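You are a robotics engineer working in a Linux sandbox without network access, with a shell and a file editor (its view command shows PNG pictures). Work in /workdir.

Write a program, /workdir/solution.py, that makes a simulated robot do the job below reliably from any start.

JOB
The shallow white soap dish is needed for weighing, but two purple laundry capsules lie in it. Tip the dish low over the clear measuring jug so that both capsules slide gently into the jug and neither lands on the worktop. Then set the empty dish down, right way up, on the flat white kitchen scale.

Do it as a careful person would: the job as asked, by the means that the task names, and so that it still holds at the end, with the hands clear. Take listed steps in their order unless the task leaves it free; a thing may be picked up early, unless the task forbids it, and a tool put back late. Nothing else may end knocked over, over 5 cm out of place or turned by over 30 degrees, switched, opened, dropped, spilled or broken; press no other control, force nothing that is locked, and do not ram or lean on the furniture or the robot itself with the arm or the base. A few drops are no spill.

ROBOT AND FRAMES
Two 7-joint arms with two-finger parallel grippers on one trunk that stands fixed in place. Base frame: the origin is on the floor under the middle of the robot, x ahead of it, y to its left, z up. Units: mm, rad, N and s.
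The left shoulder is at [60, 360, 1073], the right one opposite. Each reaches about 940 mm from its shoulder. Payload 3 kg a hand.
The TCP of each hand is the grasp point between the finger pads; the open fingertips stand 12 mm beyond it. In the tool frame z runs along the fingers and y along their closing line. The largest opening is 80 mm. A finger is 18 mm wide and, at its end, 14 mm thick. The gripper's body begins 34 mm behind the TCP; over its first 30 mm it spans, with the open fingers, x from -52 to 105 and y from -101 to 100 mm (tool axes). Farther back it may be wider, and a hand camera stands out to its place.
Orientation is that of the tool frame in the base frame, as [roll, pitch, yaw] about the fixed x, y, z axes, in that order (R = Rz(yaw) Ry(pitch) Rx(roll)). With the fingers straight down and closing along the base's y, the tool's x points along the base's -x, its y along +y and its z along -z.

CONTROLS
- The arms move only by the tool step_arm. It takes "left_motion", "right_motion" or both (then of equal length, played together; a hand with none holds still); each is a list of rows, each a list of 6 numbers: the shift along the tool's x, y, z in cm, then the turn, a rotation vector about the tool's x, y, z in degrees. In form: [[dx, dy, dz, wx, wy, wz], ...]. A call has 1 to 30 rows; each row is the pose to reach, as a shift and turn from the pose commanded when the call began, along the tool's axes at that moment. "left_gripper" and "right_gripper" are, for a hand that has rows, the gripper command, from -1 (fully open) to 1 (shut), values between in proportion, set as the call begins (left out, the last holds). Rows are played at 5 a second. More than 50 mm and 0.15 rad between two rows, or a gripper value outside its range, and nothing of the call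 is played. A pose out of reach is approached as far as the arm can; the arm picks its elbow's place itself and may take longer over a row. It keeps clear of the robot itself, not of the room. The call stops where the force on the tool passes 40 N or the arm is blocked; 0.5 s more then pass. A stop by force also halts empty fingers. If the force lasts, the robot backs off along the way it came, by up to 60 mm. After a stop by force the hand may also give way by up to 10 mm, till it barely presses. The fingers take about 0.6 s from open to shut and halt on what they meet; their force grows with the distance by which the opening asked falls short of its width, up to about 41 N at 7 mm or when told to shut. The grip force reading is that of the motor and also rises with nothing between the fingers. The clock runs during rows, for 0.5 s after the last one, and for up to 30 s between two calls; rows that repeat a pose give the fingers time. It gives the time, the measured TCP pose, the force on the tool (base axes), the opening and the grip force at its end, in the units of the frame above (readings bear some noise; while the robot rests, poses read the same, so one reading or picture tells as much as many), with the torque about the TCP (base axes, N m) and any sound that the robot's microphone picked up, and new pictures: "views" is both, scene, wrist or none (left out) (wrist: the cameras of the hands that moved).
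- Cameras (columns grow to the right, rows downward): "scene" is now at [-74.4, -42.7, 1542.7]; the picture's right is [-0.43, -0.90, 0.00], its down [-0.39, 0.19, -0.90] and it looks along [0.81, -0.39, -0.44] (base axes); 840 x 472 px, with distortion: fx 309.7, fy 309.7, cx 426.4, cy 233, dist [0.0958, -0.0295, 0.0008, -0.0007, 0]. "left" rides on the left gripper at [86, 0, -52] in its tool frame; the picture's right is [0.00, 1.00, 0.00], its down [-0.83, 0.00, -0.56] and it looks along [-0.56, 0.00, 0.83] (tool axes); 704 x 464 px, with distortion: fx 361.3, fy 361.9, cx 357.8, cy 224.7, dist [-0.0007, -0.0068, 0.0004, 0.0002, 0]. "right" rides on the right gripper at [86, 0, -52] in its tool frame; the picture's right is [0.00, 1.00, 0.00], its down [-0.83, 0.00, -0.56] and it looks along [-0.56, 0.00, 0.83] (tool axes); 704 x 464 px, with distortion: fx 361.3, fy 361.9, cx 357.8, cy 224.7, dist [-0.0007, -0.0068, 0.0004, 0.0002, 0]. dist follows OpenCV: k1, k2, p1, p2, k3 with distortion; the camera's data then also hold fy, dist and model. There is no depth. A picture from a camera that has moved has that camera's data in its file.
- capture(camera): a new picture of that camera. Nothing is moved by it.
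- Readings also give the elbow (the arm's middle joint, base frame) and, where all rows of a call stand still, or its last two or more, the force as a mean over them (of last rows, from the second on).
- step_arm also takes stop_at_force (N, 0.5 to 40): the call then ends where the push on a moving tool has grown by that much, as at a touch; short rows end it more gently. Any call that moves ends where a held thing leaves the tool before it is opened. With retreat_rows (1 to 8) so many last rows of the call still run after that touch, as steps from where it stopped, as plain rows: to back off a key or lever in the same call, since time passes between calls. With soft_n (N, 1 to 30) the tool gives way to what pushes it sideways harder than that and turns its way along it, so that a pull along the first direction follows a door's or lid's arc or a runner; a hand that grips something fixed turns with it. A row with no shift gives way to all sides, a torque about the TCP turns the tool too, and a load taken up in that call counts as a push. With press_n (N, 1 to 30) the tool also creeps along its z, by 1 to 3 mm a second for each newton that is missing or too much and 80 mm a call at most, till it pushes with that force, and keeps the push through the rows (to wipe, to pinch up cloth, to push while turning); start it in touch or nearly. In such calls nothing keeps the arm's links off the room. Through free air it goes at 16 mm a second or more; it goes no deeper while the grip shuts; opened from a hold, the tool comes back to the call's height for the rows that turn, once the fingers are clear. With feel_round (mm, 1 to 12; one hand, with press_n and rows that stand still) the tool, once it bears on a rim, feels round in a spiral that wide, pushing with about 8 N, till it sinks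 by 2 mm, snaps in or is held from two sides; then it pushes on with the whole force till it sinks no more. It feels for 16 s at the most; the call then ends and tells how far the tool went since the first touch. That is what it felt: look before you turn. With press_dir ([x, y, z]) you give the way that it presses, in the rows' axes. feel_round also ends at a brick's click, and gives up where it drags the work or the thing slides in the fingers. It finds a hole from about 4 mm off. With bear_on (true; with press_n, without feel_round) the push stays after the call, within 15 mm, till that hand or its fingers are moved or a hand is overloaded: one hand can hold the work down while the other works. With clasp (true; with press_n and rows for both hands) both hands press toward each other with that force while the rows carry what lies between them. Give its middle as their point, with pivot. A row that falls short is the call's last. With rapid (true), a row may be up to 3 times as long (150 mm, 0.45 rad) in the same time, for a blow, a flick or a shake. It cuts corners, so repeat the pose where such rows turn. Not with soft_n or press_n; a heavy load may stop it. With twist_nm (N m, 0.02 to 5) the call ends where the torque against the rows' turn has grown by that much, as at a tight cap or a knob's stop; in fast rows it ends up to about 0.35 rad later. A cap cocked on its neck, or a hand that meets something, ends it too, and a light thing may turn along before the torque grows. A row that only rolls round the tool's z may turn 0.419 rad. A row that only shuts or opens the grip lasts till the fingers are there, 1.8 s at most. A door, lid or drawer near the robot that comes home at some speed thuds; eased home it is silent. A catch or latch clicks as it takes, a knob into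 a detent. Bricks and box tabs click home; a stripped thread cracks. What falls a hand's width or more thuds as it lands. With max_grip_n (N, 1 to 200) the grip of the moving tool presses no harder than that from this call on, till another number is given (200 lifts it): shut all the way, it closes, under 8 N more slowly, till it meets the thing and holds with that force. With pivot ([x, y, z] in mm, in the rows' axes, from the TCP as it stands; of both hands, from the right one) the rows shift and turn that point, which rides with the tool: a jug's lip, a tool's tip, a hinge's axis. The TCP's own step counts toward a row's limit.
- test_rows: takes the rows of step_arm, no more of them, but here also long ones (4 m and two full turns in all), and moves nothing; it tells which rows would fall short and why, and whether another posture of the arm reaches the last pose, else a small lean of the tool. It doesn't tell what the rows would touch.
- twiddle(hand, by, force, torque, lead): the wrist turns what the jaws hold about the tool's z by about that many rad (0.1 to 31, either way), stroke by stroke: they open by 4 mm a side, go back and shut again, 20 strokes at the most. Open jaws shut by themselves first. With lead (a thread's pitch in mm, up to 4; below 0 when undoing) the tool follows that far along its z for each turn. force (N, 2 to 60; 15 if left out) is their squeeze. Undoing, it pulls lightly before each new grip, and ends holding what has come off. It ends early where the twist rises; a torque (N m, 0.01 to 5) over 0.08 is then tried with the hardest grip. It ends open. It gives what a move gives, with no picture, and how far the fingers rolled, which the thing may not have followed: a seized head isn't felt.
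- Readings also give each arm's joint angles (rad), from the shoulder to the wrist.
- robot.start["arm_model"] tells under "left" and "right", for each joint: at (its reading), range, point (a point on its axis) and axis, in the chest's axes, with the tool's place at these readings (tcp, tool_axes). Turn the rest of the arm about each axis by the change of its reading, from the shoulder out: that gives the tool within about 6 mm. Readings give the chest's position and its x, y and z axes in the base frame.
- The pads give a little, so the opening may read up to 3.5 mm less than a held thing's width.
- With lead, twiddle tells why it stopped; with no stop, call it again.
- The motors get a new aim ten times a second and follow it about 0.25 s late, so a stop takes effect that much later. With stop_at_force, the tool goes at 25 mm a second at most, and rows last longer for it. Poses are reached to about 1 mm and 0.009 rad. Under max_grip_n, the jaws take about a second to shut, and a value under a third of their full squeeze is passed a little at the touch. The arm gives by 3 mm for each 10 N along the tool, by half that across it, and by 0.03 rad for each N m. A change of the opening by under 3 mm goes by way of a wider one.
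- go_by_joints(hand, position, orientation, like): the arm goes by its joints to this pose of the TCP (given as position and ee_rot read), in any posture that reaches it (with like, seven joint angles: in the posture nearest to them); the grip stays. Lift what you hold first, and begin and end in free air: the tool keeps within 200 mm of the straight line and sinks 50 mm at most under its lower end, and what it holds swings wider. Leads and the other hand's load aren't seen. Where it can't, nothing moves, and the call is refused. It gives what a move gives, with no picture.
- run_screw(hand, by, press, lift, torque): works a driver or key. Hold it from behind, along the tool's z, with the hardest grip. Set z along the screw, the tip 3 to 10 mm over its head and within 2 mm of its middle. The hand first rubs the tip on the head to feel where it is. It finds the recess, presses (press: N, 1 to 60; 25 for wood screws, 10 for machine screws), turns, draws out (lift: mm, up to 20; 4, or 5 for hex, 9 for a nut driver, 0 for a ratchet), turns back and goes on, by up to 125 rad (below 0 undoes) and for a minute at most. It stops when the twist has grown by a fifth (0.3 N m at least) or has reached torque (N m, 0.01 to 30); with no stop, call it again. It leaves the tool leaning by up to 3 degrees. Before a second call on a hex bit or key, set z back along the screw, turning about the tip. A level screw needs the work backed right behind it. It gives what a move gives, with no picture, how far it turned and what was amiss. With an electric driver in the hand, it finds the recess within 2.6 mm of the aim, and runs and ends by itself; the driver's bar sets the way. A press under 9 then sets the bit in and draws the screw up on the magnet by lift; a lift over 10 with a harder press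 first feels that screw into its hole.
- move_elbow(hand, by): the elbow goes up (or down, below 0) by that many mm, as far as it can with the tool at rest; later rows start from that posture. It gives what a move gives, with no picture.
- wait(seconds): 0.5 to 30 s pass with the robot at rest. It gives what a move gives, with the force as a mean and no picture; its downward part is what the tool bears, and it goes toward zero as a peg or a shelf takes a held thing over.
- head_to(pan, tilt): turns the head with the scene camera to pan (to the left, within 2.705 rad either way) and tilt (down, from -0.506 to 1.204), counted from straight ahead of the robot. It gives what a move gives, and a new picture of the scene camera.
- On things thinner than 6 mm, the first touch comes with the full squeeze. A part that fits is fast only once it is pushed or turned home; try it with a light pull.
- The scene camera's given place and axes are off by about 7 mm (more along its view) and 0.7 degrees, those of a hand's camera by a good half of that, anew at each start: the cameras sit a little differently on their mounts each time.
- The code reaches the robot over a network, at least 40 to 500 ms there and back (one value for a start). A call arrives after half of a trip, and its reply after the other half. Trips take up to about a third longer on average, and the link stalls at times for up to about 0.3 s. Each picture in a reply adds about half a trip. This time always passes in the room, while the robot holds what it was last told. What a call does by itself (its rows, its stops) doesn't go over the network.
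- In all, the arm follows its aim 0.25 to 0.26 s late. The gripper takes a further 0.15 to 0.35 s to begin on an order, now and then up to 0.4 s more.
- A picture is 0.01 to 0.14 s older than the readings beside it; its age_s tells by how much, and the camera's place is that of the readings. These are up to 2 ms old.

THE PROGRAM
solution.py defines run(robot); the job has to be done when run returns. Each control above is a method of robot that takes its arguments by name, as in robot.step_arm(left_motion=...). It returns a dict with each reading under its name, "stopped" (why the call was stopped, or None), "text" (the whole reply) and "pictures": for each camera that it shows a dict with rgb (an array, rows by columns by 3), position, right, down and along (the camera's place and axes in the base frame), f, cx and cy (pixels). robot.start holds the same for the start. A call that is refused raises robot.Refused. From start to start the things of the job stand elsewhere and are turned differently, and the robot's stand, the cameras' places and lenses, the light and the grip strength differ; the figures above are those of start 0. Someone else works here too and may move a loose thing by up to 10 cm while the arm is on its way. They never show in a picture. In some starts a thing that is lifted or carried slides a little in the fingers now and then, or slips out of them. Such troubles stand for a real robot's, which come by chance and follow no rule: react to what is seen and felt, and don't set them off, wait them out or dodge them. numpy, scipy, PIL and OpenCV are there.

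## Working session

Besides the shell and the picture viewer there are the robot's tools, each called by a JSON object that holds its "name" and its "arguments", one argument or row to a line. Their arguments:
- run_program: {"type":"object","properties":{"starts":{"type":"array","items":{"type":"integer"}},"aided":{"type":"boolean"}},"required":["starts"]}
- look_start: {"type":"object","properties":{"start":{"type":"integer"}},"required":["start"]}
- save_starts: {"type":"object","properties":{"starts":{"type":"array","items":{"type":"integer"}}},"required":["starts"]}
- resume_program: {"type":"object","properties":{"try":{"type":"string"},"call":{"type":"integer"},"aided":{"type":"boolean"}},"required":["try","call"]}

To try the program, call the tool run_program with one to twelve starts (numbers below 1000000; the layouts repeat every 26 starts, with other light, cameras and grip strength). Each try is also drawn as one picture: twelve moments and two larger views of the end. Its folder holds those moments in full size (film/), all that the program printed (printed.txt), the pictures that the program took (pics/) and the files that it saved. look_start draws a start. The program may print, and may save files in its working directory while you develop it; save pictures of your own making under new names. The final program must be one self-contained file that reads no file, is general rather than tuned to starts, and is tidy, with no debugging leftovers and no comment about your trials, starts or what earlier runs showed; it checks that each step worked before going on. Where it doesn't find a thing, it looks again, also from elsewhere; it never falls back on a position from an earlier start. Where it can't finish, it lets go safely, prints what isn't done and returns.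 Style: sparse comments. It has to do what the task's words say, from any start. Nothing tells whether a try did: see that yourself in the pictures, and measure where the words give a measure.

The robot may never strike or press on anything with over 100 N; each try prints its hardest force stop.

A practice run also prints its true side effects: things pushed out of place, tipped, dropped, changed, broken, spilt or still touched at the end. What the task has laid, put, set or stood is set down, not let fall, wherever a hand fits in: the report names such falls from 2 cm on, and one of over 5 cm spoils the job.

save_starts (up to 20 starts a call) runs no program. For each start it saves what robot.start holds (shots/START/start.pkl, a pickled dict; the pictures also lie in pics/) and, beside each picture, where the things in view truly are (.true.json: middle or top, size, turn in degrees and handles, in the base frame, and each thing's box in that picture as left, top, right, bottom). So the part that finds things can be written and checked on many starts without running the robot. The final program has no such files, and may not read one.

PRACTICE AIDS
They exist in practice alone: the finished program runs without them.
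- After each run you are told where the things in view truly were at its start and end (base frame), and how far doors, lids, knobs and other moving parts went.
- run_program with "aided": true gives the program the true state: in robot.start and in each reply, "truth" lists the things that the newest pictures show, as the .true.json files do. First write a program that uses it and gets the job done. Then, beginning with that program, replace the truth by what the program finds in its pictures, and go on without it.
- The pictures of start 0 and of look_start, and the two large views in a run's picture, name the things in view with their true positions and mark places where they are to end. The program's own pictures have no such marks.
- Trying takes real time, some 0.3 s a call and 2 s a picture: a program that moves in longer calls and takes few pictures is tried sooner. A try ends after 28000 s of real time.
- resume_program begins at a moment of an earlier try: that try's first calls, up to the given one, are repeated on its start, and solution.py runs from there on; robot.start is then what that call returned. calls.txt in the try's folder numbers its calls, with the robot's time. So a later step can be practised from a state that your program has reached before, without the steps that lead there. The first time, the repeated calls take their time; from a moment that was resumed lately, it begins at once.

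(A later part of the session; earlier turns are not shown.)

{"name": "run_program", "arguments": {
  "starts": [43,44,45,46,47,48,49,50],
  "aided": true
}}

```text
start 43: the program ran to its end; ended at 70 s after 37 calls; force stops 0; side effects: none; picture: runs/016_start43/film.png
truly, at the start (base frame, mm): soap dish middle [559.0, -177.0, 922.0], turned 45.0 degrees; measuring jug middle [743.0, -324.0, 982.0], turned 140.0 degrees; laundry capsule middle [544.0, -193.0, 929.0], turned 45.0 degrees; laundry capsule middle [575.0, -162.0, 929.0], turned 45.0 degrees; kitchen scale pan top [756.0, -91.0, 928.0], turned -135.0 degrees
truly, at the end (base frame, mm): soap dish middle [757.0, -95.0, 940.0], turned 134.0 degrees; measuring jug middle [745.0, -322.0, 982.0], turned 140.0 degrees; laundry capsule middle [768.0, -357.0, 934.0], turned -135.0 degrees; laundry capsule middle [751.0, -312.0, 923.0], turned 164.0 degrees; kitchen scale pan top [756.0, -91.0, 928.0], turned -135.0 degrees; kitchen scale tare button middle [643.0, -57.0, 929.0], slid to -0.0 (shut 0.0, open 2.0); kitchen scale middle [743.0, -78.0, 919.0], turned -135.0 degrees; sponge middle [849.0, -425.0, 926.0]
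truly, parts that move: kitchen scale tare button slides from 0 (shut) to 2 (open) mm: -0 at the start, -0 to -0 on the way, -0 at the end; top laundry counter drawer slides from 0 (shut) to 475 (open) mm: 0 at the start, 0 to 0 on the way, 0 at the end; second laundry counter drawer slides from 0 (shut) to 475 (open) mm: 0 at the start, 0 to 0 on the way, 0 at the end; tap spout turns from 0 (shut) to 60 (open) degrees: 0 at the start, 0 to 0 on the way, 0 at the end
The capsules are in the jug and the empty dish stands on the scale.

start 44: the program ran to its end; ended at 72 s after 37 calls; force stops 0; side effects: none; picture: runs/016_start44/film.png
truly, at the start (base frame, mm): soap dish middle [658.0, -135.0, 922.0], turned 45.0 degrees; measuring jug middle [835.0, -295.0, 982.0], turned -37.0 degrees; laundry capsule middle [643.0, -151.0, 929.0], turned 45.0 degrees; laundry capsule middle [674.0, -120.0, 929.0], turned 45.0 degrees; kitchen scale pan top [855.0, -49.0, 928.0], turned -135.0 degrees; tap spout middle [638.0, -705.0, 1182.0], turned to 0.0 degrees (shut 0.0, open 60.0)
truly, at the end (base frame, mm): soap dish middle [855.0, -49.0, 940.0], turned 134.0 degrees; measuring jug middle [836.0, -294.0, 982.0], turned -37.0 degrees; laundry capsule middle [822.0, -265.0, 934.0], turned 149.0 degrees; laundry capsule middle [834.0, -305.0, 932.0], turned -71.0 degrees; kitchen scale pan top [855.0, -49.0, 928.0], turned -135.0 degrees; kitchen scale tare button middle [742.0, -14.0, 929.0], slid to -0.0 (shut 0.0, open 2.0); kitchen scale middle [842.0, -36.0, 919.0], turned -135.0 degrees; sponge middle [948.0, -383.0, 926.0]
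truly, parts that move: tap spout turns from 0 (shut) to 60 (open) degrees: 0 at the start, 0 to 0 on the way, 0 at the end; kitchen scale tare button slides from 0 (shut) to 2 (open) mm: -0 at the start, -0 to -0 on the way, -0 at the end; top laundry counter drawer slides from 0 (shut) to 475 (open) mm: 0 at the start, 0 to 0 on the way, 0 at the end; second laundry counter drawer slides from 0 (shut) to 475 (open) mm: 0 at the start, 0 to 0 on the way, 0 at the end
The capsules are in the jug and the empty dish stands on the scale.

start 45: the program ran to its end; ended at 65 s after 36 calls; force stops 0; side effects: none; picture: runs/016_start45/film.png
truly, at the start (base frame, mm): soap dish middle [639.0, -139.0, 922.0], turned 45.0 degrees; measuring jug middle [687.0, -282.0, 982.0], turned 39.0 degrees; laundry capsule middle [624.0, -154.0, 929.0], turned 45.0 degrees; laundry capsule middle [655.0, -123.0, 929.0], turned 45.0 degrees; kitchen scale pan top [836.0, -53.0, 928.0], turned -135.0 degrees
truly, at the end (base frame, mm): soap dish middle [839.0, -51.0, 940.0], turned 105.0 degrees; measuring jug middle [686.0, -279.0, 982.0], turned 39.0 degrees; laundry capsule middle [697.0, -291.0, 923.0], turned 172.0 degrees; laundry capsule middle [655.0, -283.0, 923.0], turned 178.0 degrees; kitchen scale pan top [836.0, -53.0, 928.0], turned -135.0 degrees; kitchen scale tare button middle [723.0, -18.0, 929.0], slid to -0.0 (shut 0.0, open 2.0); kitchen scale middle [823.0, -40.0, 919.0], turned -135.0 degrees
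truly, parts that move: kitchen scale tare button slides from 0 (shut) to 2 (open) mm: -0 at the start, -0 to -0 on the way, -0 at the end; top laundry counter drawer slides from 0 (shut) to 475 (open) mm: 0 at the start, 0 to 0 on the way, 0 at the end; second laundry counter drawer slides from 0 (shut) to 475 (open) mm: 0 at the start, 0 to 0 on the way, 0 at the end; tap spout turns from 0 (shut) to 60 (open) degrees: 0 at the start, 0 to 0 on the way, 0 at the end; tap lever turns from 0 (shut) to 40 (open) degrees: -0 at the start, -0 to -0 on the way, -0 at the end
The capsules are in the jug and the empty dish stands on the scale.

start 46: the program ran to its end; ended at 138 s after 61 calls; force stops 0; side effects: pod on the floor; picture: runs/016_start46/film.png
truly, at the start (base frame, mm): soap dish middle [612.0, -160.0, 922.0], turned 45.0 degrees; measuring jug middle [665.0, -328.0, 982.0], turned 50.0 degrees; laundry capsule middle [597.0, -175.0, 929.0], turned 45.0 degrees; laundry capsule middle [628.0, -144.0, 929.0], turned 45.0 degrees; kitchen scale pan top [809.0, -74.0, 928.0], turned -135.0 degrees
truly, at the end (base frame, mm): soap dish middle [811.0, -74.0, 940.0], turned -60.0 degrees; measuring jug middle [662.0, -328.0, 982.0], turned 54.0 degrees; laundry capsule middle [568.0, -307.0, 922.0], turned 17.0 degrees; kitchen scale pan top [809.0, -74.0, 928.0], turned -135.0 degrees; kitchen scale tare button middle [696.0, -39.0, 929.0], slid to -0.0 (shut 0.0, open 2.0); kitchen scale middle [796.0, -61.0, 919.0], turned -135.0 degrees
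truly, parts that move: kitchen scale tare button slides from 0 (shut) to 2 (open) mm: -0 at the start, -0 to -0 on the way, -0 at the end; top laundry counter drawer slides from 0 (shut) to 475 (open) mm: 0 at the start, 0 to 0 on the way, 0 at the end; second laundry counter drawer slides from 0 (shut) to 475 (open) mm: 0 at the start, 0 to 0 on the way, 0 at the end; tap spout turns from 0 (shut) to 60 (open) degrees: 0 at the start, 0 to 0 on the way, 0 at the end; tap lever turns from 0 (shut) to 40 (open) degrees: -0 at the start, -0 to -0 on the way, -0 at the end
Setback: the arm cannot reach a spilt capsule
Setback: the arm cannot reach a spilt capsule
Setback: the arm cannot reach a spilt capsule
Setback: the arm cannot reach a spilt capsule
Setback: the arm cannot reach a spilt capsule
A capsule fell outside the jug on the way.
Not done: the capsules are not both in the jug.

start 47: the program ran to its end; ended at 124 s after 65 calls; force stops 0; side effects: none; picture: runs/016_start47/film.png
truly, at the start (base frame, mm): soap dish middle [580.0, -199.0, 922.0], turned 45.0 degrees; measuring jug middle [721.0, -370.0, 982.0], turned 133.0 degrees; laundry capsule middle [565.0, -214.0, 929.0], turned 45.0 degrees; laundry capsule middle [596.0, -183.0, 929.0], turned 45.0 degrees; kitchen scale pan top [777.0, -113.0, 928.0], turned -135.0 degrees
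truly, at the end (base frame, mm): soap dish middle [777.0, -116.0, 940.0], turned 135.0 degrees; measuring jug middle [721.0, -369.0, 982.0], turned 133.0 degrees; laundry capsule middle [754.0, -380.0, 923.0], turned 172.0 degrees; laundry capsule middle [711.0, -383.0, 923.0], turned -179.0 degrees; kitchen scale pan top [777.0, -113.0, 928.0], turned -135.0 degrees; kitchen scale tare button middle [665.0, -78.0, 929.0], slid to -0.0 (shut 0.0, open 2.0); kitchen scale middle [764.0, -100.0, 919.0], turned -135.0 degrees; sponge middle [870.0, -446.0, 926.0]
truly, parts that move: kitchen scale tare button slides from 0 (shut) to 2 (open) mm: -0 at the start, -0 to -0 on the way, -0 at the end; top laundry counter drawer slides from 0 (shut) to 475 (open) mm: 0 at the start, 0 to 0 on the way, 0 at the end; second laundry counter drawer slides from 0 (shut) to 475 (open) mm: 0 at the start, 0 to 0 on the way, 0 at the end; tap spout turns from 0 (shut) to 60 (open) degrees: 0 at the start, 0 to 0 on the way, 0 at the end; tap lever turns from 0 (shut) to 40 (open) degrees: -0 at the start, -0 to -0 on the way, -0 at the end
Setback: stopped in row 8 (right hand): the held thing left the tool; the commanded pose is now the measured one
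Setback: stopped in row 8 (right hand): the held thing left the tool; the commanded pose is now the measured one
The capsules are in the jug and the empty dish stands on the scale.

start 48: the program ran to its end; ended at 77 s after 37 calls; force stops 0; side effects: none; picture: runs/016_start48/film.png
truly, at the start (base frame, mm): soap dish middle [578.0, -200.0, 922.0], turned 45.0 degrees; measuring jug middle [730.0, -361.0, 982.0], turned -8.0 degrees; laundry capsule middle [563.0, -215.0, 929.0], turned 45.0 degrees; laundry capsule middle [594.0, -184.0, 929.0], turned 45.0 degrees; kitchen scale pan top [775.0, -113.0, 928.0], turned -135.0 degrees
truly, at the end (base frame, mm): soap dish middle [776.0, -116.0, 940.0], turned 134.0 degrees; measuring jug middle [730.0, -361.0, 982.0], turned -8.0 degrees; laundry capsule middle [712.0, -380.0, 923.0], turned 166.0 degrees; laundry capsule middle [723.0, -340.0, 923.0], turned 72.0 degrees; kitchen scale pan top [775.0, -113.0, 928.0], turned -135.0 degrees; kitchen scale tare button middle [663.0, -79.0, 929.0], slid to -0.0 (shut 0.0, open 2.0); kitchen scale middle [762.0, -101.0, 919.0], turned -135.0 degrees; tap spout middle [568.0, -705.0, 1182.0], turned to 0.0 degrees (shut 0.0, open 60.0); sponge middle [868.0, -447.0, 926.0]
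truly, parts that move: tap spout turns from 0 (shut) to 60 (open) degrees: 0 at the start, 0 to 0 on the way, 0 at the end; kitchen scale tare button slides from 0 (shut) to 2 (open) mm: -0 at the start, -0 to -0 on the way, -0 at the end; top laundry counter drawer slides from 0 (shut) to 475 (open) mm: 0 at the start, 0 to 0 on the way, 0 at the end; second laundry counter drawer slides from 0 (shut) to 475 (open) mm: 0 at the start, 0 to 0 on the way, 0 at the end; tap lever turns from 0 (shut) to 40 (open) degrees: -0 at the start, -0 to -0 on the way, -0 at the end
The capsules are in the jug and the empty dish stands on the scale.

start 49: the program ran to its end; ended at 98 s after 51 calls; force stops 0; side effects: none; picture: runs/016_start49/film.png
truly, at the start (base frame, mm): soap dish middle [590.0, -137.0, 922.0], turned 45.0 degrees; measuring jug middle [787.0, -298.0, 982.0], turned 40.0 degrees; laundry capsule middle [574.0, -153.0, 929.0], turned 45.0 degrees; laundry capsule middle [605.0, -122.0, 929.0], turned 45.0 degrees; kitchen scale pan top [786.0, -51.0, 928.0], turned -135.0 degrees; tap spout middle [603.0, -741.0, 1182.0], turned to 0.0 degrees (shut 0.0, open 60.0)
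truly, at the end (base frame, mm): soap dish middle [783.0, -52.0, 940.0], turned 135.0 degrees; measuring jug middle [787.0, -298.0, 982.0], turned 40.0 degrees; laundry capsule middle [785.0, -318.0, 923.0], turned -172.0 degrees; laundry capsule middle [751.0, -312.0, 932.0], turned 88.0 degrees; kitchen scale pan top [786.0, -51.0, 928.0], turned -135.0 degrees; kitchen scale tare button middle [674.0, -16.0, 929.0], slid to -0.0 (shut 0.0, open 2.0); kitchen scale middle [774.0, -38.0, 919.0], turned -135.0 degrees; sponge middle [880.0, -385.0, 926.0]
truly, parts that move: tap spout turns from 0 (shut) to 60 (open) degrees: 0 at the start, 0 to 0 on the way, 0 at the end; kitchen scale tare button slides from 0 (shut) to 2 (open) mm: -0 at the start, -0 to -0 on the way, -0 at the end; top laundry counter drawer slides from 0 (shut) to 475 (open) mm: 0 at the start, 0 to 0 on the way, 0 at the end; second laundry counter drawer slides from 0 (shut) to 475 (open) mm: 0 at the start, 0 to 0 on the way, 0 at the end
Setback: stopped in row 7 (right hand): the held thing left the tool; the commanded pose is now the measured one
The capsules are in the jug and the empty dish stands on the scale.

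start 50: the program ran to its end; ended at 288 s after 124 calls; force stops 2, the hardest at 40 N; side effects: none; picture: runs/016_start50/film.png
truly, at the start (base frame, mm): soap dish middle [586.0, -262.0, 922.0], turned 45.0 degrees; measuring jug middle [724.0, -359.0, 982.0], turned 134.0 degrees; laundry capsule middle [571.0, -278.0, 929.0], turned 45.0 degrees; laundry capsule middle [602.0, -247.0, 929.0], turned 45.0 degrees; kitchen scale pan top [783.0, -176.0, 928.0], turned -135.0 degrees
truly, at the end (base frame, mm): soap dish middle [603.0, -262.0, 922.0], turned 40.0 degrees; measuring jug middle [724.0, -359.0, 982.0], turned 134.0 degrees; laundry capsule middle [579.0, -282.0, 929.0], turned 40.0 degrees; laundry capsule middle [610.0, -245.0, 929.0], turned 51.0 degrees; kitchen scale pan top [783.0, -176.0, 928.0], turned -135.0 degrees; kitchen scale tare button middle [670.0, -142.0, 929.0], slid to -0.0 (shut 0.0, open 2.0); kitchen scale middle [770.0, -164.0, 919.0], turned -135.0 degrees
truly, parts that move: kitchen scale tare button slides from 0 (shut) to 2 (open) mm: -0 at the start, -0 to -0 on the way, -0 at the end; tap spout turns from 0 (shut) to 60 (open) degrees: 0 at the start, 0 to 0 on the way, 0 at the end; top laundry counter drawer slides from 0 (shut) to 475 (open) mm: 0 at the start, 0 to 0 on the way, 0 at the end; second laundry counter drawer slides from 0 (shut) to 475 (open) mm: 0 at the start, 0 to 0 on the way, 0 at the end
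Setback: stopped in row 9 (right hand): the held thing left the tool; the commanded pose is now the measured one
Setback: the right arm fell short of its aim
Setback: the right arm fell short of its aim
Setback: the right arm fell short of its aim
Setback: the right arm fell short of its aim
Setback: the right arm fell short of its aim
Setback: the fingers met something on their way to the dish
Setback: the right arm fell short of its aim
Setback: the right arm fell short of its aim
Setback: stopped in row 4 (right hand): the force on the tool passed its limit at 40 N (the readings are from after the stop); the commanded pose is now the measured one
Setback: the right arm fell short of its aim
Setback: the right arm fell short of its aim
Setback: stopped in row 4 (right hand): the force on the tool passed its limit at 40 N (the readings are from after the stop); the commanded pose is now the measured one
Setback: the fingers met something on their way to the dish
Not done: the capsules are not both in the jug.
Not done: the empty dish was not seen standing on the scale.
```

```bash
cd /workdir/dev && python3 summ.py ../runs/016_*; cut -c1-260 ../runs/016_start46/log.txt | head -90
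```

```text
016_start43 s1.09/1 d4.3/1 j0.69/4 d4.0/1 d3.4/1 T-0.5 b17 w1.01/1 b15 w0.99/1 b15 b13 b15 s0.96/1 b16 s0.56/1 s1.09/1 o2.4/3 j0.73/4 state11/1377/0
016_start44 s1.07/3 d4.2/2 j0.62/3 d4.1/3 d3.5/2 T0.7 b17 w0.95/2 b16 w1.03/1 b15 b14 b15 s0.93/4 b17 s0.62/5 s1.10/3 o1.7/5 j0.67/6 state11/443/0
016_start45 s1.04/4 d4.9/1 j0.68/0 d4.6/0 d3.6/0 T1.5 b15 w1.04/0 b14 w0.98/1 b14 b12 b13(-3°) s0.86/2 b13(-3°) s0.48/1 s1.12/3 o2.6/2 j0.70/2 state11/1916/0
016_start46 s1.02/4 d4.8/1 j0.51/127 d4.6/1 d3.9/1 T0.9 b14 w1.16/3 b13 w0.82/4 b13 b12 b13 s1.00/1 b14 s0.70/1 s1.01/3 o2.1/2 j0.52/2 state11/0/1 capsule0.73 [t85 the arm cannot reach a spilt capsule] s1.09/3 o2.6/2 j0.55/1 state11/0/1 capsule0.73 [t96 the arm cannot reach a spilt capsule] s1.09/3 o2.6/2 j0.53/1 state11/0/1 capsule0.73 [t108 the arm cannot reach a spilt capsule] s1.10/3 o2.7/2 j0.54/1 state11/0/1 capsule0.73 [t120 the arm cannot reach a spilt capsule] s1.09/3 o2.5/2 j0.55/1 state11/0/1 capsule0.72 [t132 the arm cannot reach a spilt capsule] s1.10/3 o2.6/2 j0.56/1 state11/0/1
016_start47 s1.17/2 d4.6/2 j0.61/1 d4.3/1 d3.5/1 T1.2 [t28 stopped in row 8 (right hand): the held thing left the tool; the comma] s1.18/1 d4.7/2 j0.62/1 d4.4/1 d3.5/1 T1.1 [t56 stopped in row 8 (right hand): the held thing left the tool; the comma] s1.18/2 d4.7/3 j0.60/1 d4.3/2 d3.5/1 T1.3 b17 w1.10/5 b17 w1.01/2 b17 b17 b17 s0.96/2 b16 s0.62/1 s1.22/2 o2.2/4 j0.71/2 state11/2243/0
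016_start48 s1.11/3 d4.1/2 j0.55/4 d4.1/2 d3.3/1 T1.2 b15 w0.86/1 b14 w0.94/1 b14 b13 b14 s0.95/3 b14 s0.59/2 s1.18/3 o2.2/2 j0.64/4 state11/1554/0
016_start49 s1.13/1 d4.9/4 j0.61/3 d4.4/3 d3.4/2 T-0.3 [t28 stopped in row 7 (right hand): the held thing left the tool; the comma] s1.12/2 d5.0/4 j0.59/3 d4.4/3 d3.5/2 T-0.1 b15 w1.01/1 b13 w1.00/4 b12 b12 b12 s0.89/4 b13 s0.63/3 s1.12/2 o2.7/4 j0.66/2 state11/1902/0
016_start50 s1.17/4 d4.8/2 j0.70/3 d4.4/2 d3.6/2 T0.2 [t32 stopped in row 9 (right hand): the held thing left the tool; the comma] s1.17/5 d4.7/2 j0.70/1 d4.5/1 d3.7/0 [t57 the right arm fell short of its aim] [t62 the right arm fell short of its aim] s1.17/5 d4.7/2 j0.70/0 d4.4/2 d3.6/2 [t87 the right arm fell short of its aim] s1.17/5 d4.7/2 j0.69/0 d4.4/2 d3.7/2 [t113 the right arm fell short of its aim] [t117 the right arm fell short of its aim] s1.17/5 d4.7/2 j0.69/0 d4.4/2 d3.6/2 T14.9 [t144 the fingers met something on their way to the dish] s1.17/5 d4.7/2 j0.69/0 d4.4/2 d3.6/1 [t169 the right arm fell short of its aim] [t174 the right arm fell short of its aim] s1.18/5 d4.7/2 j0.70/1 d4.5/2 d3.6/1 [t200 stopped in row 4 (right hand): the force on the tool passed its limit ] s1.17/4 d4.7/2 j0.71/1 d4.4/1 d3.7/1 [t225 the right arm fell short of its aim] [t230 the right arm fell short of its aim] s1.18/5 d4.7/2 j0.70/1 d4.5/2 d3.6/2 [t255 stopped in row 4 (right hand): the force on the tool passed its limit ] s1.19/5 d4.7/1 j0.70/1 d4.5/1 d3.6/0 T15.0 [t282 the fingers met something on their way to the dish]
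      T start soap[612 -160 922]/45/0 meas[665 -328 982]/50/0 laun[597 -175 929]/45/0 laun[628 -144 929]/45/0 kitc[809 -74 928]/-135/None
    #1 t5.0 left n9 p[358.5, 125.0, 1331.8] q[0.7, -0.76, -0.04, 2.22, 0.04, 1.26, -0.16] w80.1 F[0.0, -0.2, -0.3]  
first <613.9 -160.3 902.4|0.0 0.0 134.6> <813.2 -75.1 918.3|0.0 0.0 -45.5> [ 659.  -342.7  903.5]
    #2 t9.3 right n17 p[564.8, -280.9, 1255.5] q[0.15, 0.01, 0.01, 1.54, -0.0, 1.8, 0.0] w79.8 F[-0.2, -0.2, -0.7]  
      T #3 right soap[612 -160 922]/45/0 meas[665 -328 982]/50/0 laun[597 -175 929]/45/0 laun[628 -144 929]/45/0 kitc[809 -74 928]/-135/None
      T #4 left soap[612 -160 922]/45/0 meas[665 -328 982]/50/0 laun[597 -175 929]/45/0 laun[628 -144 929]/45/0 kitc[809 -74 928]/-135/None
scale0 <812.2 -75.5 922.7|0.0 0.0 -45.4> 1.02
onpan <796.5 -121.4 922.7|0.0 0.0 133.4> 0.35
dish <612.0 -160.9 906.9|0.0 0.0 134.9> 4.80
leaning <611.8 -161.2 907.6|0.4 0.1 134.9> 4.74
jug0 [ 528.8 -340.9  906.9] 0.51
purple 3025.78
state False False 0.00 0 [ 519.9 -340.5  906.9] 0.16 []
grasp 8 [-inf -inf -inf -inf -inf -inf 4.6  -inf 5.01 -inf 4.26 -inf 4.47 -inf 4.24 -inf 3.88 -inf -inf -inf -inf -inf -inf -inf]
    #5 t19.0 right n25 p[661.3, -201.6, 1103.5] q[0.17, 0.59, 0.1, 1.1, 0.03, 1.92, -0.58] w11.4 F[1.0, -0.4, -0.7]  
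      T #6 right soap[612 -160 922]/45/0 meas[665 -328 982]/50/0 laun[597 -175 929]/45/0 laun[628 -144 929]/45/0 kitc[809 -74 928]/-135/None
onpan <819.7 -117.2 924.9|0.0 0.0 32.4> 0.12
dish <611.5 -160.8 909.6|0.0 0.0 135.0> 4.62
leaning <611.5 -160.8 909.7|0.3 -0.1 135.0> 4.51
    #7 t22.5 right n7 p[660.8, -200.7, 993.9] q[0.16, 0.6, 0.1, 1.36, 0.02, 1.64, -0.59] w11.4 F[-0.6, 0.4, 0.6]  
      T #8 right soap[612 -160 922]/45/0 meas[664 -329 983]/51/0 laun[597 -175 929]/45/0 laun[628 -144 929]/45/0 kitc[809 -74 928]/-135/None
onpan <772.2 -115.5 924.9|0.0 0.0 0.0> 0.00
dish <611.2 -159.9 909.7|0.0 0.0 134.8> 3.92
leaning <610.8 -159.6 908.9|0.1 -1.1 134.8> 3.54
    #9 t25.4 right n4 p[645.2, -187.3, 937.8] q[0.18, 0.61, 0.1, 1.49, 0.03, 1.5, -0.56] w11.4 F[0.2, 0.3, -0.4]  
    #10 t27.8 right n7 p[645.5, -185.6, 930.0] q[0.18, 0.63, 0.1, 1.49, 0.03, 1.49, -0.57] w11.3 F[0.0, -0.4, -0.6] stopped in row 7 (right hand): the force on the tool changed by as much as was asked; the commanded pose now lies on the row's line, as far alon
touch 0.94
    #11 t30.1 right n6 p[645.5, -185.7, 930.0] q[0.18, 0.63, 0.1, 1.49, 0.03, 1.49, -0.57] w3.5 F[-0.5, -0.1, 2.2]  
    #12 t33.0 right n10 p[643.0, -183.6, 1107.3] q[0.18, 0.52, 0.12, 1.19, 0.04, 1.88, -0.54] w3.5 F[0.0, -0.2, -2.1]  
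      T #13 right soap[610 -158 1099]/45/1 meas[662 -328 982]/54/0 laun[595 -173 1106]/45/1 laun[625 -142 1106]/44/1 kitc[809 -74 928]/-135/None
held <609.1 -157.3 1086.2|-0.0 0.1 135.1> 2.74 [-1.25  0.6   1.51 -0.   -0.11 -0.18] 13.74
pour 1.53 90
    #14 t37.9 right n16 p[535.0, -456.1, 1106.4] q[-0.14, 0.06, -0.14, 1.87, 0.19, 1.65, -0.37] w3.5 F[0.4, 0.7, -1.7]  
      T #15 left soap[530 -414 1098]/0/0 meas[662 -328 982]/54/0 laun[508 -414 1105]/0/0 laun[552 -413 1105]/-1/0 kitc[809 -74 928]/-135/None
watch [ 517.4 -342.3  906.9] 0.18 3.14 1.16
      T #16 right soap[530 -414 1098]/0/0 meas[662 -328 982]/54/0 laun[508 -414 1105]/0/0 laun[552 -413 1105]/-1/0 kitc[809 -74 928]/-135/None
held <529.8 -413.6 1085.1|0.1 -0.3 90.3> 2.35 [-1.81  0.2   1.79  0.    0.04 -0.3 ] 13.20
    #17 t42.4 right n11 p[534.2, -432.6, 1141.1] q[0.01, -0.03, 0.02, 1.92, -0.41, 1.64, 0.17] w3.5 F[-1.0, -0.3, -1.5]  
      T #18 left soap[529 -409 1106]/0/45 meas[662 -328 982]/54/0 laun[510 -396 1103]/4/45 laun[552 -398 1106]/0/45 kitc[809 -74 928]/-135/None
watch [ 517.7 -343.4  906.9] 0.13 3.68 0.82
      T #19 right soap[529 -409 1106]/0/45 meas[662 -328 982]/54/0 laun[510 -396 1103]/4/45 laun[552 -398 1106]/0/45 kitc[809 -74 928]/-135/None
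held <529.0 -417.6 1096.3|0.1 44.4 89.9> 2.18 [-1.51 -0.2   1.79  0.29  0.02 -0.22] 13.15
    #20 t48.5 right n19 p[534.4, -391.2, 1146.6] q[0.14, 0.08, 0.14, 1.91, -0.79, 1.87, 0.53] w3.5 F[0.3, -0.1, -1.8]  ['heard: thud, thud, thud, thud']
      T #21 right soap[529 -389 1104]/0/76 meas[662 -328 982]/54/0 laun[161 278 9]/-142/180 laun[568 -307 922]/17/175 kitc[809 -74 928]/-135/None
held <529.2 -402.4 1099.7|1.7 75.8 91.5> 1.87 [-2.13  0.28  2.63  0.25  0.45 -0.41] 12.39
purple 0.00
    #22 t53.6 right n17 p[533.3, -445.6, 1109.1] q[-0.12, 0.03, -0.14, 1.9, 0.2, 1.63, -0.34] w3.5 F[-0.3, -0.5, -2.6]  
place 1.77 75
    #23 t57.9 right n16 p[776.7, -98.1, 1108.6] q[0.26, 0.57, 0.0, 1.24, 0.45, 1.15, 1.12] w3.5 F[0.7, -0.2, -1.4]  
      T #24 right soap[810 -73 1099]/-61/1 meas[662 -328 982]/54/0 laun[161 278 9]/-142/180 laun[568 -307 922]/17/175 kitc[809 -74 928]/-135/None
held <811.5 -73.8 1086.5|-0.8 0.2 29.5> 1.90 [-2.45 -0.    1.88  0.33 -0.21 -0.44] 12.80
      T #25 left soap[810 -73 1100]/-61/1 meas[662 -328 982]/54/0 laun[161 278 9]/-142/180 laun[568 -307 922]/17/175 kitc[809 -74 928]/-135/None
scale <809.5 -74.7 924.8|0.0 0.0 -45.2> 1.00
    #26 t61.9 right n6 p[778.1, -103.1, 983.2] q[0.24, 0.66, 0.04, 1.41, 0.52, 0.92, 0.99] w3.5 F[0.0, -0.3, -1.6]  
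      T #27 right soap[812 -78 975]/-61/1 meas[662 -328 982]/54/0 laun[161 278 9]/-142/180 laun[568 -307 922]/17/175 kitc[809 -74 928]/-135/None
held <813.8 -78.6 962.2|-0.5 0.1 28.8> 1.69 [-2.12  1.07  1.23  0.16 -1.17  0.11] 13.75
      T #28 left soap[812 -78 976]/-61/1 meas[662 -328 982]/54/0 laun[161 278 9]/-142/180 laun[568 -307 922]/17/175 kitc[809 -74 928]/-135/None
scale <809.9 -74.0 924.8|0.0 0.0 -44.8> 0.70
    #29 t65.0 right n2 p[777.2, -101.1, 959.7] q[0.24, 0.69, 0.04, 1.42, 0.53, 0.88, 0.96] w3.5 F[-0.6, -0.2, -1.9]  
    #30 t67.1 right n8 p[778.0, -99.4, 948.9] q[0.24, 0.71, 0.05, 1.42, 0.53, 0.88, 0.95] w3.5 F[-0.5, -0.1, -1.3] stopped in row 6 (right hand): the force on the tool changed by as much as was asked; the commanded pose now lies on the row's line, as far along
down <813.2 -74.1 928.0|-0.2 -0.0 29.8> <812.2 -75.5 927.7|0.0 0.0 29.6>
    #31 t69.8 right n6 p[778.0, -99.4, 950.2] q[0.24, 0.71, 0.05, 1.41, 0.53, 0.88, 0.95] w11.6 F[0.0, -0.2, 0.5]  
    #32 t71.5 right n4 p[775.1, -113.7, 976.3] q[0.22, 0.65, 0.04, 1.44, 0.52, 0.92, 0.95] w11.6 F[-0.1, 0.0, 0.2]  
    #33 t73.7 right n6 p[775.4, -113.6, 1138.3] q[0.22, 0.56, 0.02, 1.19, 0.45, 1.23, 1.11] w11.6 F[-0.5, 0.5, -0.7]  
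    #34 t78.0 right n17 p[567.6, -250.8, 1268.5] q[0.13, 0.05, 0.08, 1.46, 0.0, 1.84, 0.01] w80.1 F[1.1, -0.8, 0.0]  
      T #35 right soap[811 -74 940]/-60/0 meas[662 -328 982]/54/0 laun[161 278 9]/-142/180 laun[568 -307 922]/17/175 kitc[809 -74 928]/-135/None
      T #36 left soap[811 -74 940]/-60/0 meas[662 -328 982]/54/0 laun[161 278 9]/-142/180 laun[568 -307 922]/17/175 kitc[809 -74 928]/-135/None
scale0 <811.9 -75.8 923.3|0.0 0.0 -45.4> 1.01
onpan <809.4 -75.1 927.7|0.0 0.0 29.7> 2.07
jug0 [ 652.3 -341.9  909.7] 0.52
purple 0.00
state True True 0.00 1 [ 649.9 -333.1  909.7] 0.47 [(array([ 567.34417898, -308.89577048,  919.15665619]), np.float64(1633.870969636211)), (array([390.24095278, -93.66782892, 919.15665619]), np.float64(248.14779843859924))]
    #37 t84.6 right n17 p[601.5, -245.8, 1130.7] q[0.13, 0.12, 0.08, 1.73, -0.01, 1.51, 0.0] w80.1 F[0.2, -0.7, 0.9]  
      T #38 right soap[811 -74 940]/-60/0 meas[662 -328 982]/54/0 laun[161 278 9]/-142/180 laun[568 -307 922]/17/175 kitc[809 -74 928]/-135/None
capsule <567.5 -308.4 909.7|0.0 0.0 16.7> 0.73
SETBACK the arm cannot reach a spilt capsule
    #39 t89.9 right n17 p[639.1, -250.7, 1267.9] q[0.13, 0.34, 0.08, 1.07, -0.02, 1.95, 0.01] w80.1 F[0.0, 0.2, 0.4]  
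      T #40 right soap[811 -74 940]/-60/0 meas[662 -328 982]/54/0 laun[161 278 9]/-142/180 laun[568 -307 922]/17/175 kitc[809 -74 928]/-135/None
      T #41 left soap[811 -74 940]/-60/0 meas[662 -328 982]/54/0 laun[161 278 9]/-142/180 laun[568 -307 922]/17/175 kitc[809 -74 928]/-135/None
scale0 <811.4 -75.3 923.6|0.0 0.0 -45.3> 1.09
onpan <810.0 -75.3 927.7|0.0 0.0 29.8> 2.60
jug0 [ 652.5 -340.5  909.7] 0.55
purple 0.00
state True True 0.00 1 [ 652.4 -336.5  909.7] 0.50 [(array([ 566.91870636, -308.39831339,  919.15665619]), np.float64(1904.5817997952795))]
    #42 t96.3 right n17 p[602.3, -247.3, 1130.1] q[0.13, 0.12, 0.08, 1.73, -0.01, 1.51, 0.0] w80.1 F[-0.4, 0.5, -0.6]  
      T #43 right soap[811 -74 940]/-60/0 meas[662 -328 982]/54/0 laun[161 278 9]/-142/180 laun[568 -307 922]/17/175 kitc[809 -74 928]/-135/None
capsule <568.1 -308.6 909.7|0.0 0.0 17.3> 0.73
SETBACK the arm cannot reach a spilt capsule
    #44 t101.6 right n17 p[638.3, -248.3, 1269.8] q[0.14, 0.34, 0.08, 1.06, -0.03, 1.95, 0.02] w80.1 F[0.2, -0.1, -0.4]  
      T #45 right soap[811 -74 940]/-60/0 meas[662 -328 982]/54/0 laun[161 278 9]/-142/180 laun[568 -307 922]/17/175 kitc[809 -74 928]/-135/None
```

View /workdir/runs/016_start46/film.png

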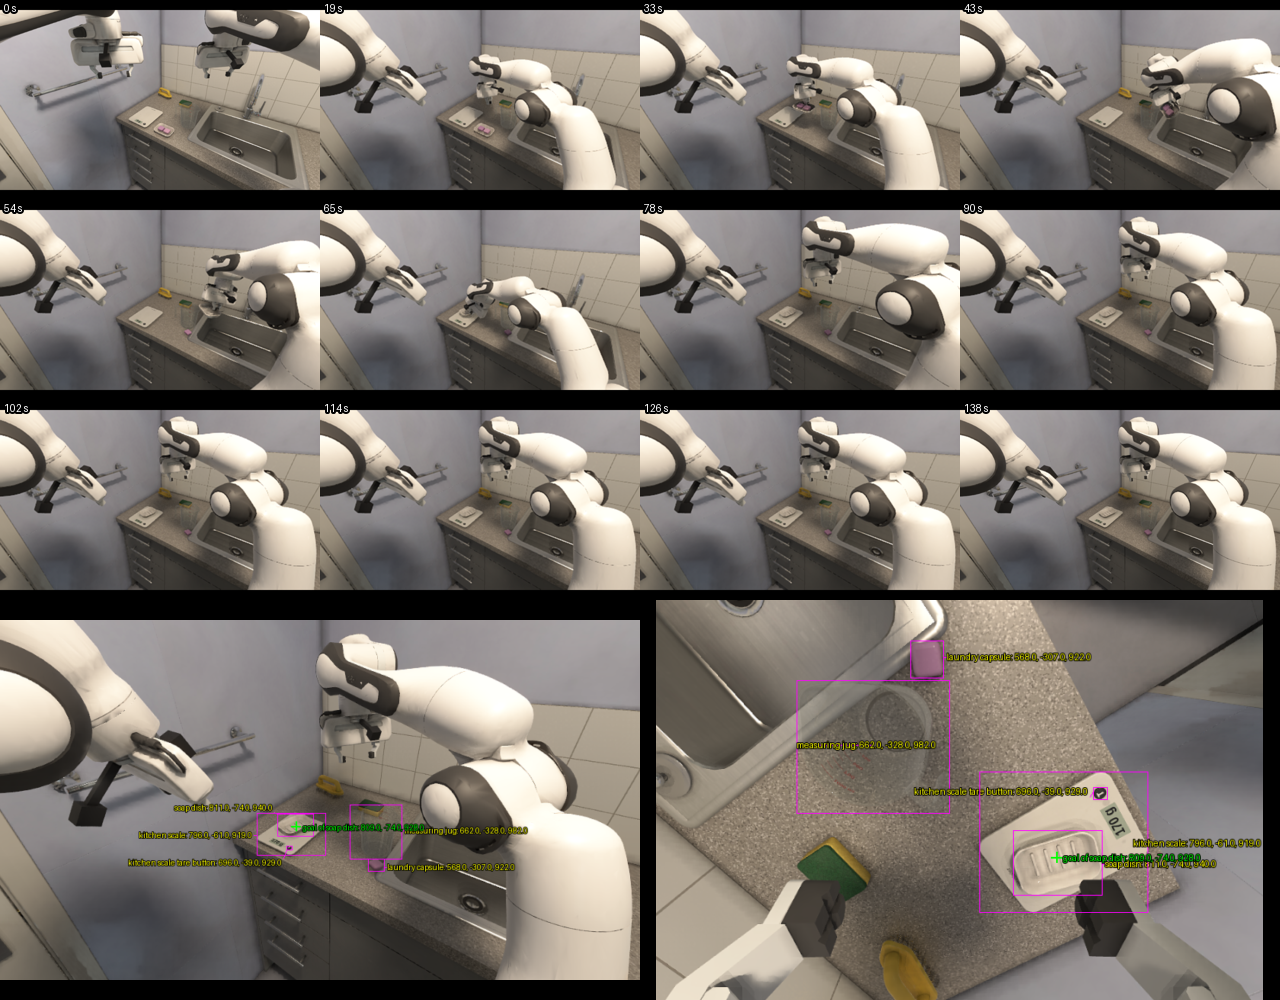

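```bash
cd /workdir/dev && cut -c1-250 ../runs/016_start50/log.txt | grep -v "^onpan\|^leaning\|^purple" | sed -n 1,62p
```

```text
      T start soap[586 -262 922]/45/0 meas[724 -359 982]/134/0 laun[571 -278 929]/45/0 laun[602 -247 929]/45/0 kitc[783 -176 928]/-135/None
    #1 t5.0 left n9 p[357.8, 123.9, 1338.0] q[0.76, -0.78, -0.08, 2.24, 0.01, 1.22, -0.14] w80.3 F[0.1, -0.6, -0.6]  
first <587.0 -265.0 903.8|0.0 0.0 135.1> <785.8 -179.3 921.8|0.0 0.0 -46.1> [ 737.5 -375.   905. ]
    #2 t9.2 right n17 p[601.4, -335.2, 1256.5] q[0.08, 0.12, -0.04, 1.4, 0.0, 1.83, -0.0] w80.1 F[-0.3, -0.4, -0.9]  
      T #3 right soap[586 -262 922]/45/0 meas[724 -359 982]/134/0 laun[571 -278 929]/45/0 laun[602 -247 929]/45/0 kitc[783 -176 928]/-135/None
      T #4 left soap[586 -262 922]/45/0 meas[724 -359 982]/134/0 laun[571 -278 929]/45/0 laun[602 -247 929]/45/0 kitc[783 -176 928]/-135/None
scale0 <786.8 -178.4 922.4|0.0 0.0 -45.3> 1.17
dish <586.2 -264.4 907.9|0.0 0.0 134.7> 4.84
jug0 [ 737.  -372.1  907.9] 0.70
state False False 0.00 0 [ 733.5 -366.4  907.9] 0.51 []
grasp 12 [-inf -inf -inf -inf -inf -inf -inf -inf -inf -inf -inf -inf 4.78 -inf 4.6  -inf 4.33 -inf -inf -inf -inf -inf -inf -inf]
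    #5 t18.8 right n25 p[545.2, -214.3, 1103.4] q[0.26, -0.12, 0.14, 2.14, -0.36, 1.19, -0.21] w12.6 F[-0.1, 0.4, 0.8]  
      T #6 right soap[586 -262 922]/45/0 meas[724 -359 982]/134/0 laun[571 -278 929]/45/0 laun[602 -247 929]/45/0 kitc[783 -176 928]/-135/None
dish <587.2 -263.6 910.7|0.0 0.0 134.7> 4.44
    #7 t22.2 right n7 p[547.1, -215.6, 993.8] q[0.25, 0.01, 0.14, 2.27, -0.44, 0.95, -0.08] w12.6 F[0.8, -0.1, 0.4]  
      T #8 right soap[586 -262 922]/45/0 meas[724 -359 982]/134/0 laun[571 -278 929]/45/0 laun[602 -247 929]/45/0 kitc[783 -176 928]/-135/None
dish <586.8 -263.4 910.8|0.0 0.0 134.8> 3.57
    #9 t24.9 right n4 p[560.5, -227.6, 939.1] q[0.23, 0.13, 0.12, 2.28, -0.51, 0.84, -0.05] w12.6 F[0.4, 0.7, -0.4]  
    #10 t27.4 right n8 p[560.7, -229.7, 929.4] q[0.23, 0.14, 0.11, 2.29, -0.53, 0.82, -0.03] w12.6 F[-0.5, 1.0, 0.3] stopped in row 8 (right hand): the force on the tool changed by as much as was asked; the commanded pose now lies on the row's line, 
touch 0.25
    #11 t29.8 right n6 p[560.7, -229.4, 929.4] q[0.23, 0.14, 0.11, 2.29, -0.54, 0.82, -0.02] w3.7 F[-1.0, -0.5, 4.2]  
    #12 t32.3 right n10 p[560.8, -229.7, 1072.3] q[0.23, -0.07, 0.13, 2.16, -0.39, 1.12, -0.2] w0.0 F[-0.1, -0.2, 0.1] stopped in row 9 (right hand): the held thing left the tool; the commanded pose is now the measured one 
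SETBACK stopped in row 9 (right hand): the held thing left the tool; the commanded pose is now the measured one
    #13 t34.6 right n6 p[561.1, -229.3, 1071.8] q[0.23, -0.07, 0.13, 2.16, -0.39, 1.12, -0.2] w12.0 F[-0.3, -0.8, 0.9]  
    #14 t36.2 right n4 p[557.4, -218.9, 1099.4] q[0.24, -0.09, 0.15, 2.11, -0.38, 1.19, -0.21] w12.0 F[0.0, 0.0, -0.5]  
    #15 t37.7 right n3 p[558.1, -219.6, 1137.8] q[0.24, -0.11, 0.15, 2.04, -0.36, 1.28, -0.25] w12.0 F[0.3, 0.1, -0.6]  
    #16 t42.0 right n17 p[600.0, -332.7, 1262.9] q[0.07, 0.12, -0.02, 1.38, 0.0, 1.85, -0.0] w79.7 F[0.0, 0.1, 0.2]  
      T #17 right soap[571 -236 922]/50/0 meas[724 -359 982]/134/0 laun[550 -260 929]/50/11 laun[567 -216 929]/58/0 kitc[783 -176 928]/-135/None
      T #18 left soap[571 -236 922]/50/0 meas[724 -359 982]/134/0 laun[550 -260 929]/50/11 laun[567 -216 929]/58/0 kitc[783 -176 928]/-135/None
scale0 <787.0 -178.6 922.0|0.0 0.0 -45.5> 1.17
dish <570.7 -237.5 907.0|0.0 0.0 139.8> 4.73
jug0 [ 734.7 -370.4  910.8] 0.70
state False False 0.00 0 [ 737.5 -372.4  910.8] 0.52 []
grasp 0 [4.59 -inf 4.09 -inf -inf -inf -inf -inf -inf -inf -inf -inf -inf -inf -inf -inf -inf -inf -inf -inf -inf -inf -inf -inf]
    #19 t50.8 right n25 p[526.5, -190.8, 1107.0] q[0.27, -0.16, 0.19, 2.17, -0.35, 1.2, -0.24] w11.8 F[0.2, -0.2, 0.1]  
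      T #20 right soap[571 -236 922]/50/0 meas[724 -359 982]/134/0 laun[550 -260 929]/50/11 laun[567 -216 929]/58/0 kitc[783 -176 928]/-135/None
dish <571.6 -237.1 910.6|0.0 0.0 139.6> 4.45
    #21 t54.2 right n7 p[527.0, -192.3, 994.6] q[0.26, -0.03, 0.18, 2.32, -0.44, 0.93, -0.12] w11.8 F[0.5, -0.7, 0.3]  
      T #22 right soap[571 -236 922]/50/0 meas[724 -359 982]/134/0 laun[550 -260 929]/50/11 laun[567 -216 929]/58/0 kitc[783 -176 928]/-135/None
dish <571.1 -236.5 910.6|0.0 0.0 140.2> 3.71
    #23 t56.9 right n4 p[542.3, -201.9, 944.4] q[0.24, 0.08, 0.16, 2.33, -0.54, 0.81, -0.04] w11.9 F[-5.0, 0.3, 14.9]  
SETBACK the right arm fell short of its aim
    #24 t59.8 right n6 p[542.3, -201.7, 944.8] q[0.24, 0.08, 0.16, 2.33, -0.54, 0.81, -0.04] w15.9 F[0.2, 0.5, 0.9]  
    #25 t61.5 right n4 p[538.3, -192.7, 966.0] q[0.25, 0.04, 0.18, 2.31, -0.48, 0.87, -0.08] w15.9 F[-0.2, -0.3, -0.3]  
SETBACK the right arm fell short of its aim
    #26 t63.7 right n6 p[538.4, -192.9, 965.9] q[0.25, 0.04, 0.18, 2.31, -0.48, 0.87, -0.08] w19.9 F[0.1, -0.6, -0.1]  
    #27 t65.4 right n4 p[534.4, -183.1, 993.6] q[0.26, 0.0, 0.19, 2.29, -0.45, 0.94, -0.1] w19.9 F[-0.6, -0.1, 0.0]  
    #28 t67.4 right n6 p[534.1, -183.3, 1138.6] q[0.27, -0.15, 0.2, 2.08, -0.35, 1.27, -0.26] w19.9 F[0.7, 0.7, 0.5]  
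    #29 t71.7 right n17 p[593.6, -322.4, 1263.1] q[0.07, 0.1, 0.0, 1.41, 0.0, 1.84, -0.0] w79.8 F[0.1, 0.7, 0.4]  
      T #30 right soap[575 -238 922]/49/0 meas[724 -359 982]/134/0 laun[555 -262 929]/49/11 laun[574 -219 929]/58/0 kitc[783 -176 928]/-135/None
      T #31 left soap[575 -238 922]/49/0 meas[724 -359 982]/134/0 laun[555 -262 929]/49/11 laun[574 -219 929]/58/0 kitc[783 -176 928]/-135/None
scale0 <787.0 -178.6 922.1|0.0 0.0 -45.5> 1.17
dish <575.3 -240.3 907.5|0.0 0.0 138.7> 4.74
jug0 [ 734.6 -370.   910.8] 0.70
state False False 0.00 0 [ 736.7 -370.8  910.8] 0.50 []
grasp 0 [4.66 -inf 4.18 -inf 3.81 -inf -inf -inf -inf -inf -inf -inf -inf -inf -inf -inf -inf -inf -inf -inf -inf -inf -inf -inf]
    #32 t80.6 right n25 p[531.8, -194.6, 1104.9] q[0.26, -0.15, 0.19, 2.16, -0.35, 1.19, -0.24] w11.6 F[-0.6, 1.1, 0.3]  
      T #33 right soap[575 -238 922]/49/0 meas[724 -359 982]/134/0 laun[555 -262 929]/49/11 laun[574 -219 929]/58/0 kitc[783 -176 928]/-135/None
dish <576.4 -239.1 910.6|0.0 0.0 138.7> 4.43
    #34 t83.9 right n7 p[534.0, -192.1, 994.0] q[0.25, -0.01, 0.2, 2.3, -0.45, 0.94, -0.1] w11.6 F[0.0, -0.5, 0.3]  
      T #35 right soap[575 -238 922]/49/0 meas[724 -359 982]/134/0 laun[555 -262 929]/49/11 laun[574 -219 929]/58/0 kitc[783 -176 928]/-135/None
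dish <576.0 -239.1 910.7|0.0 0.0 138.9> 3.63
```

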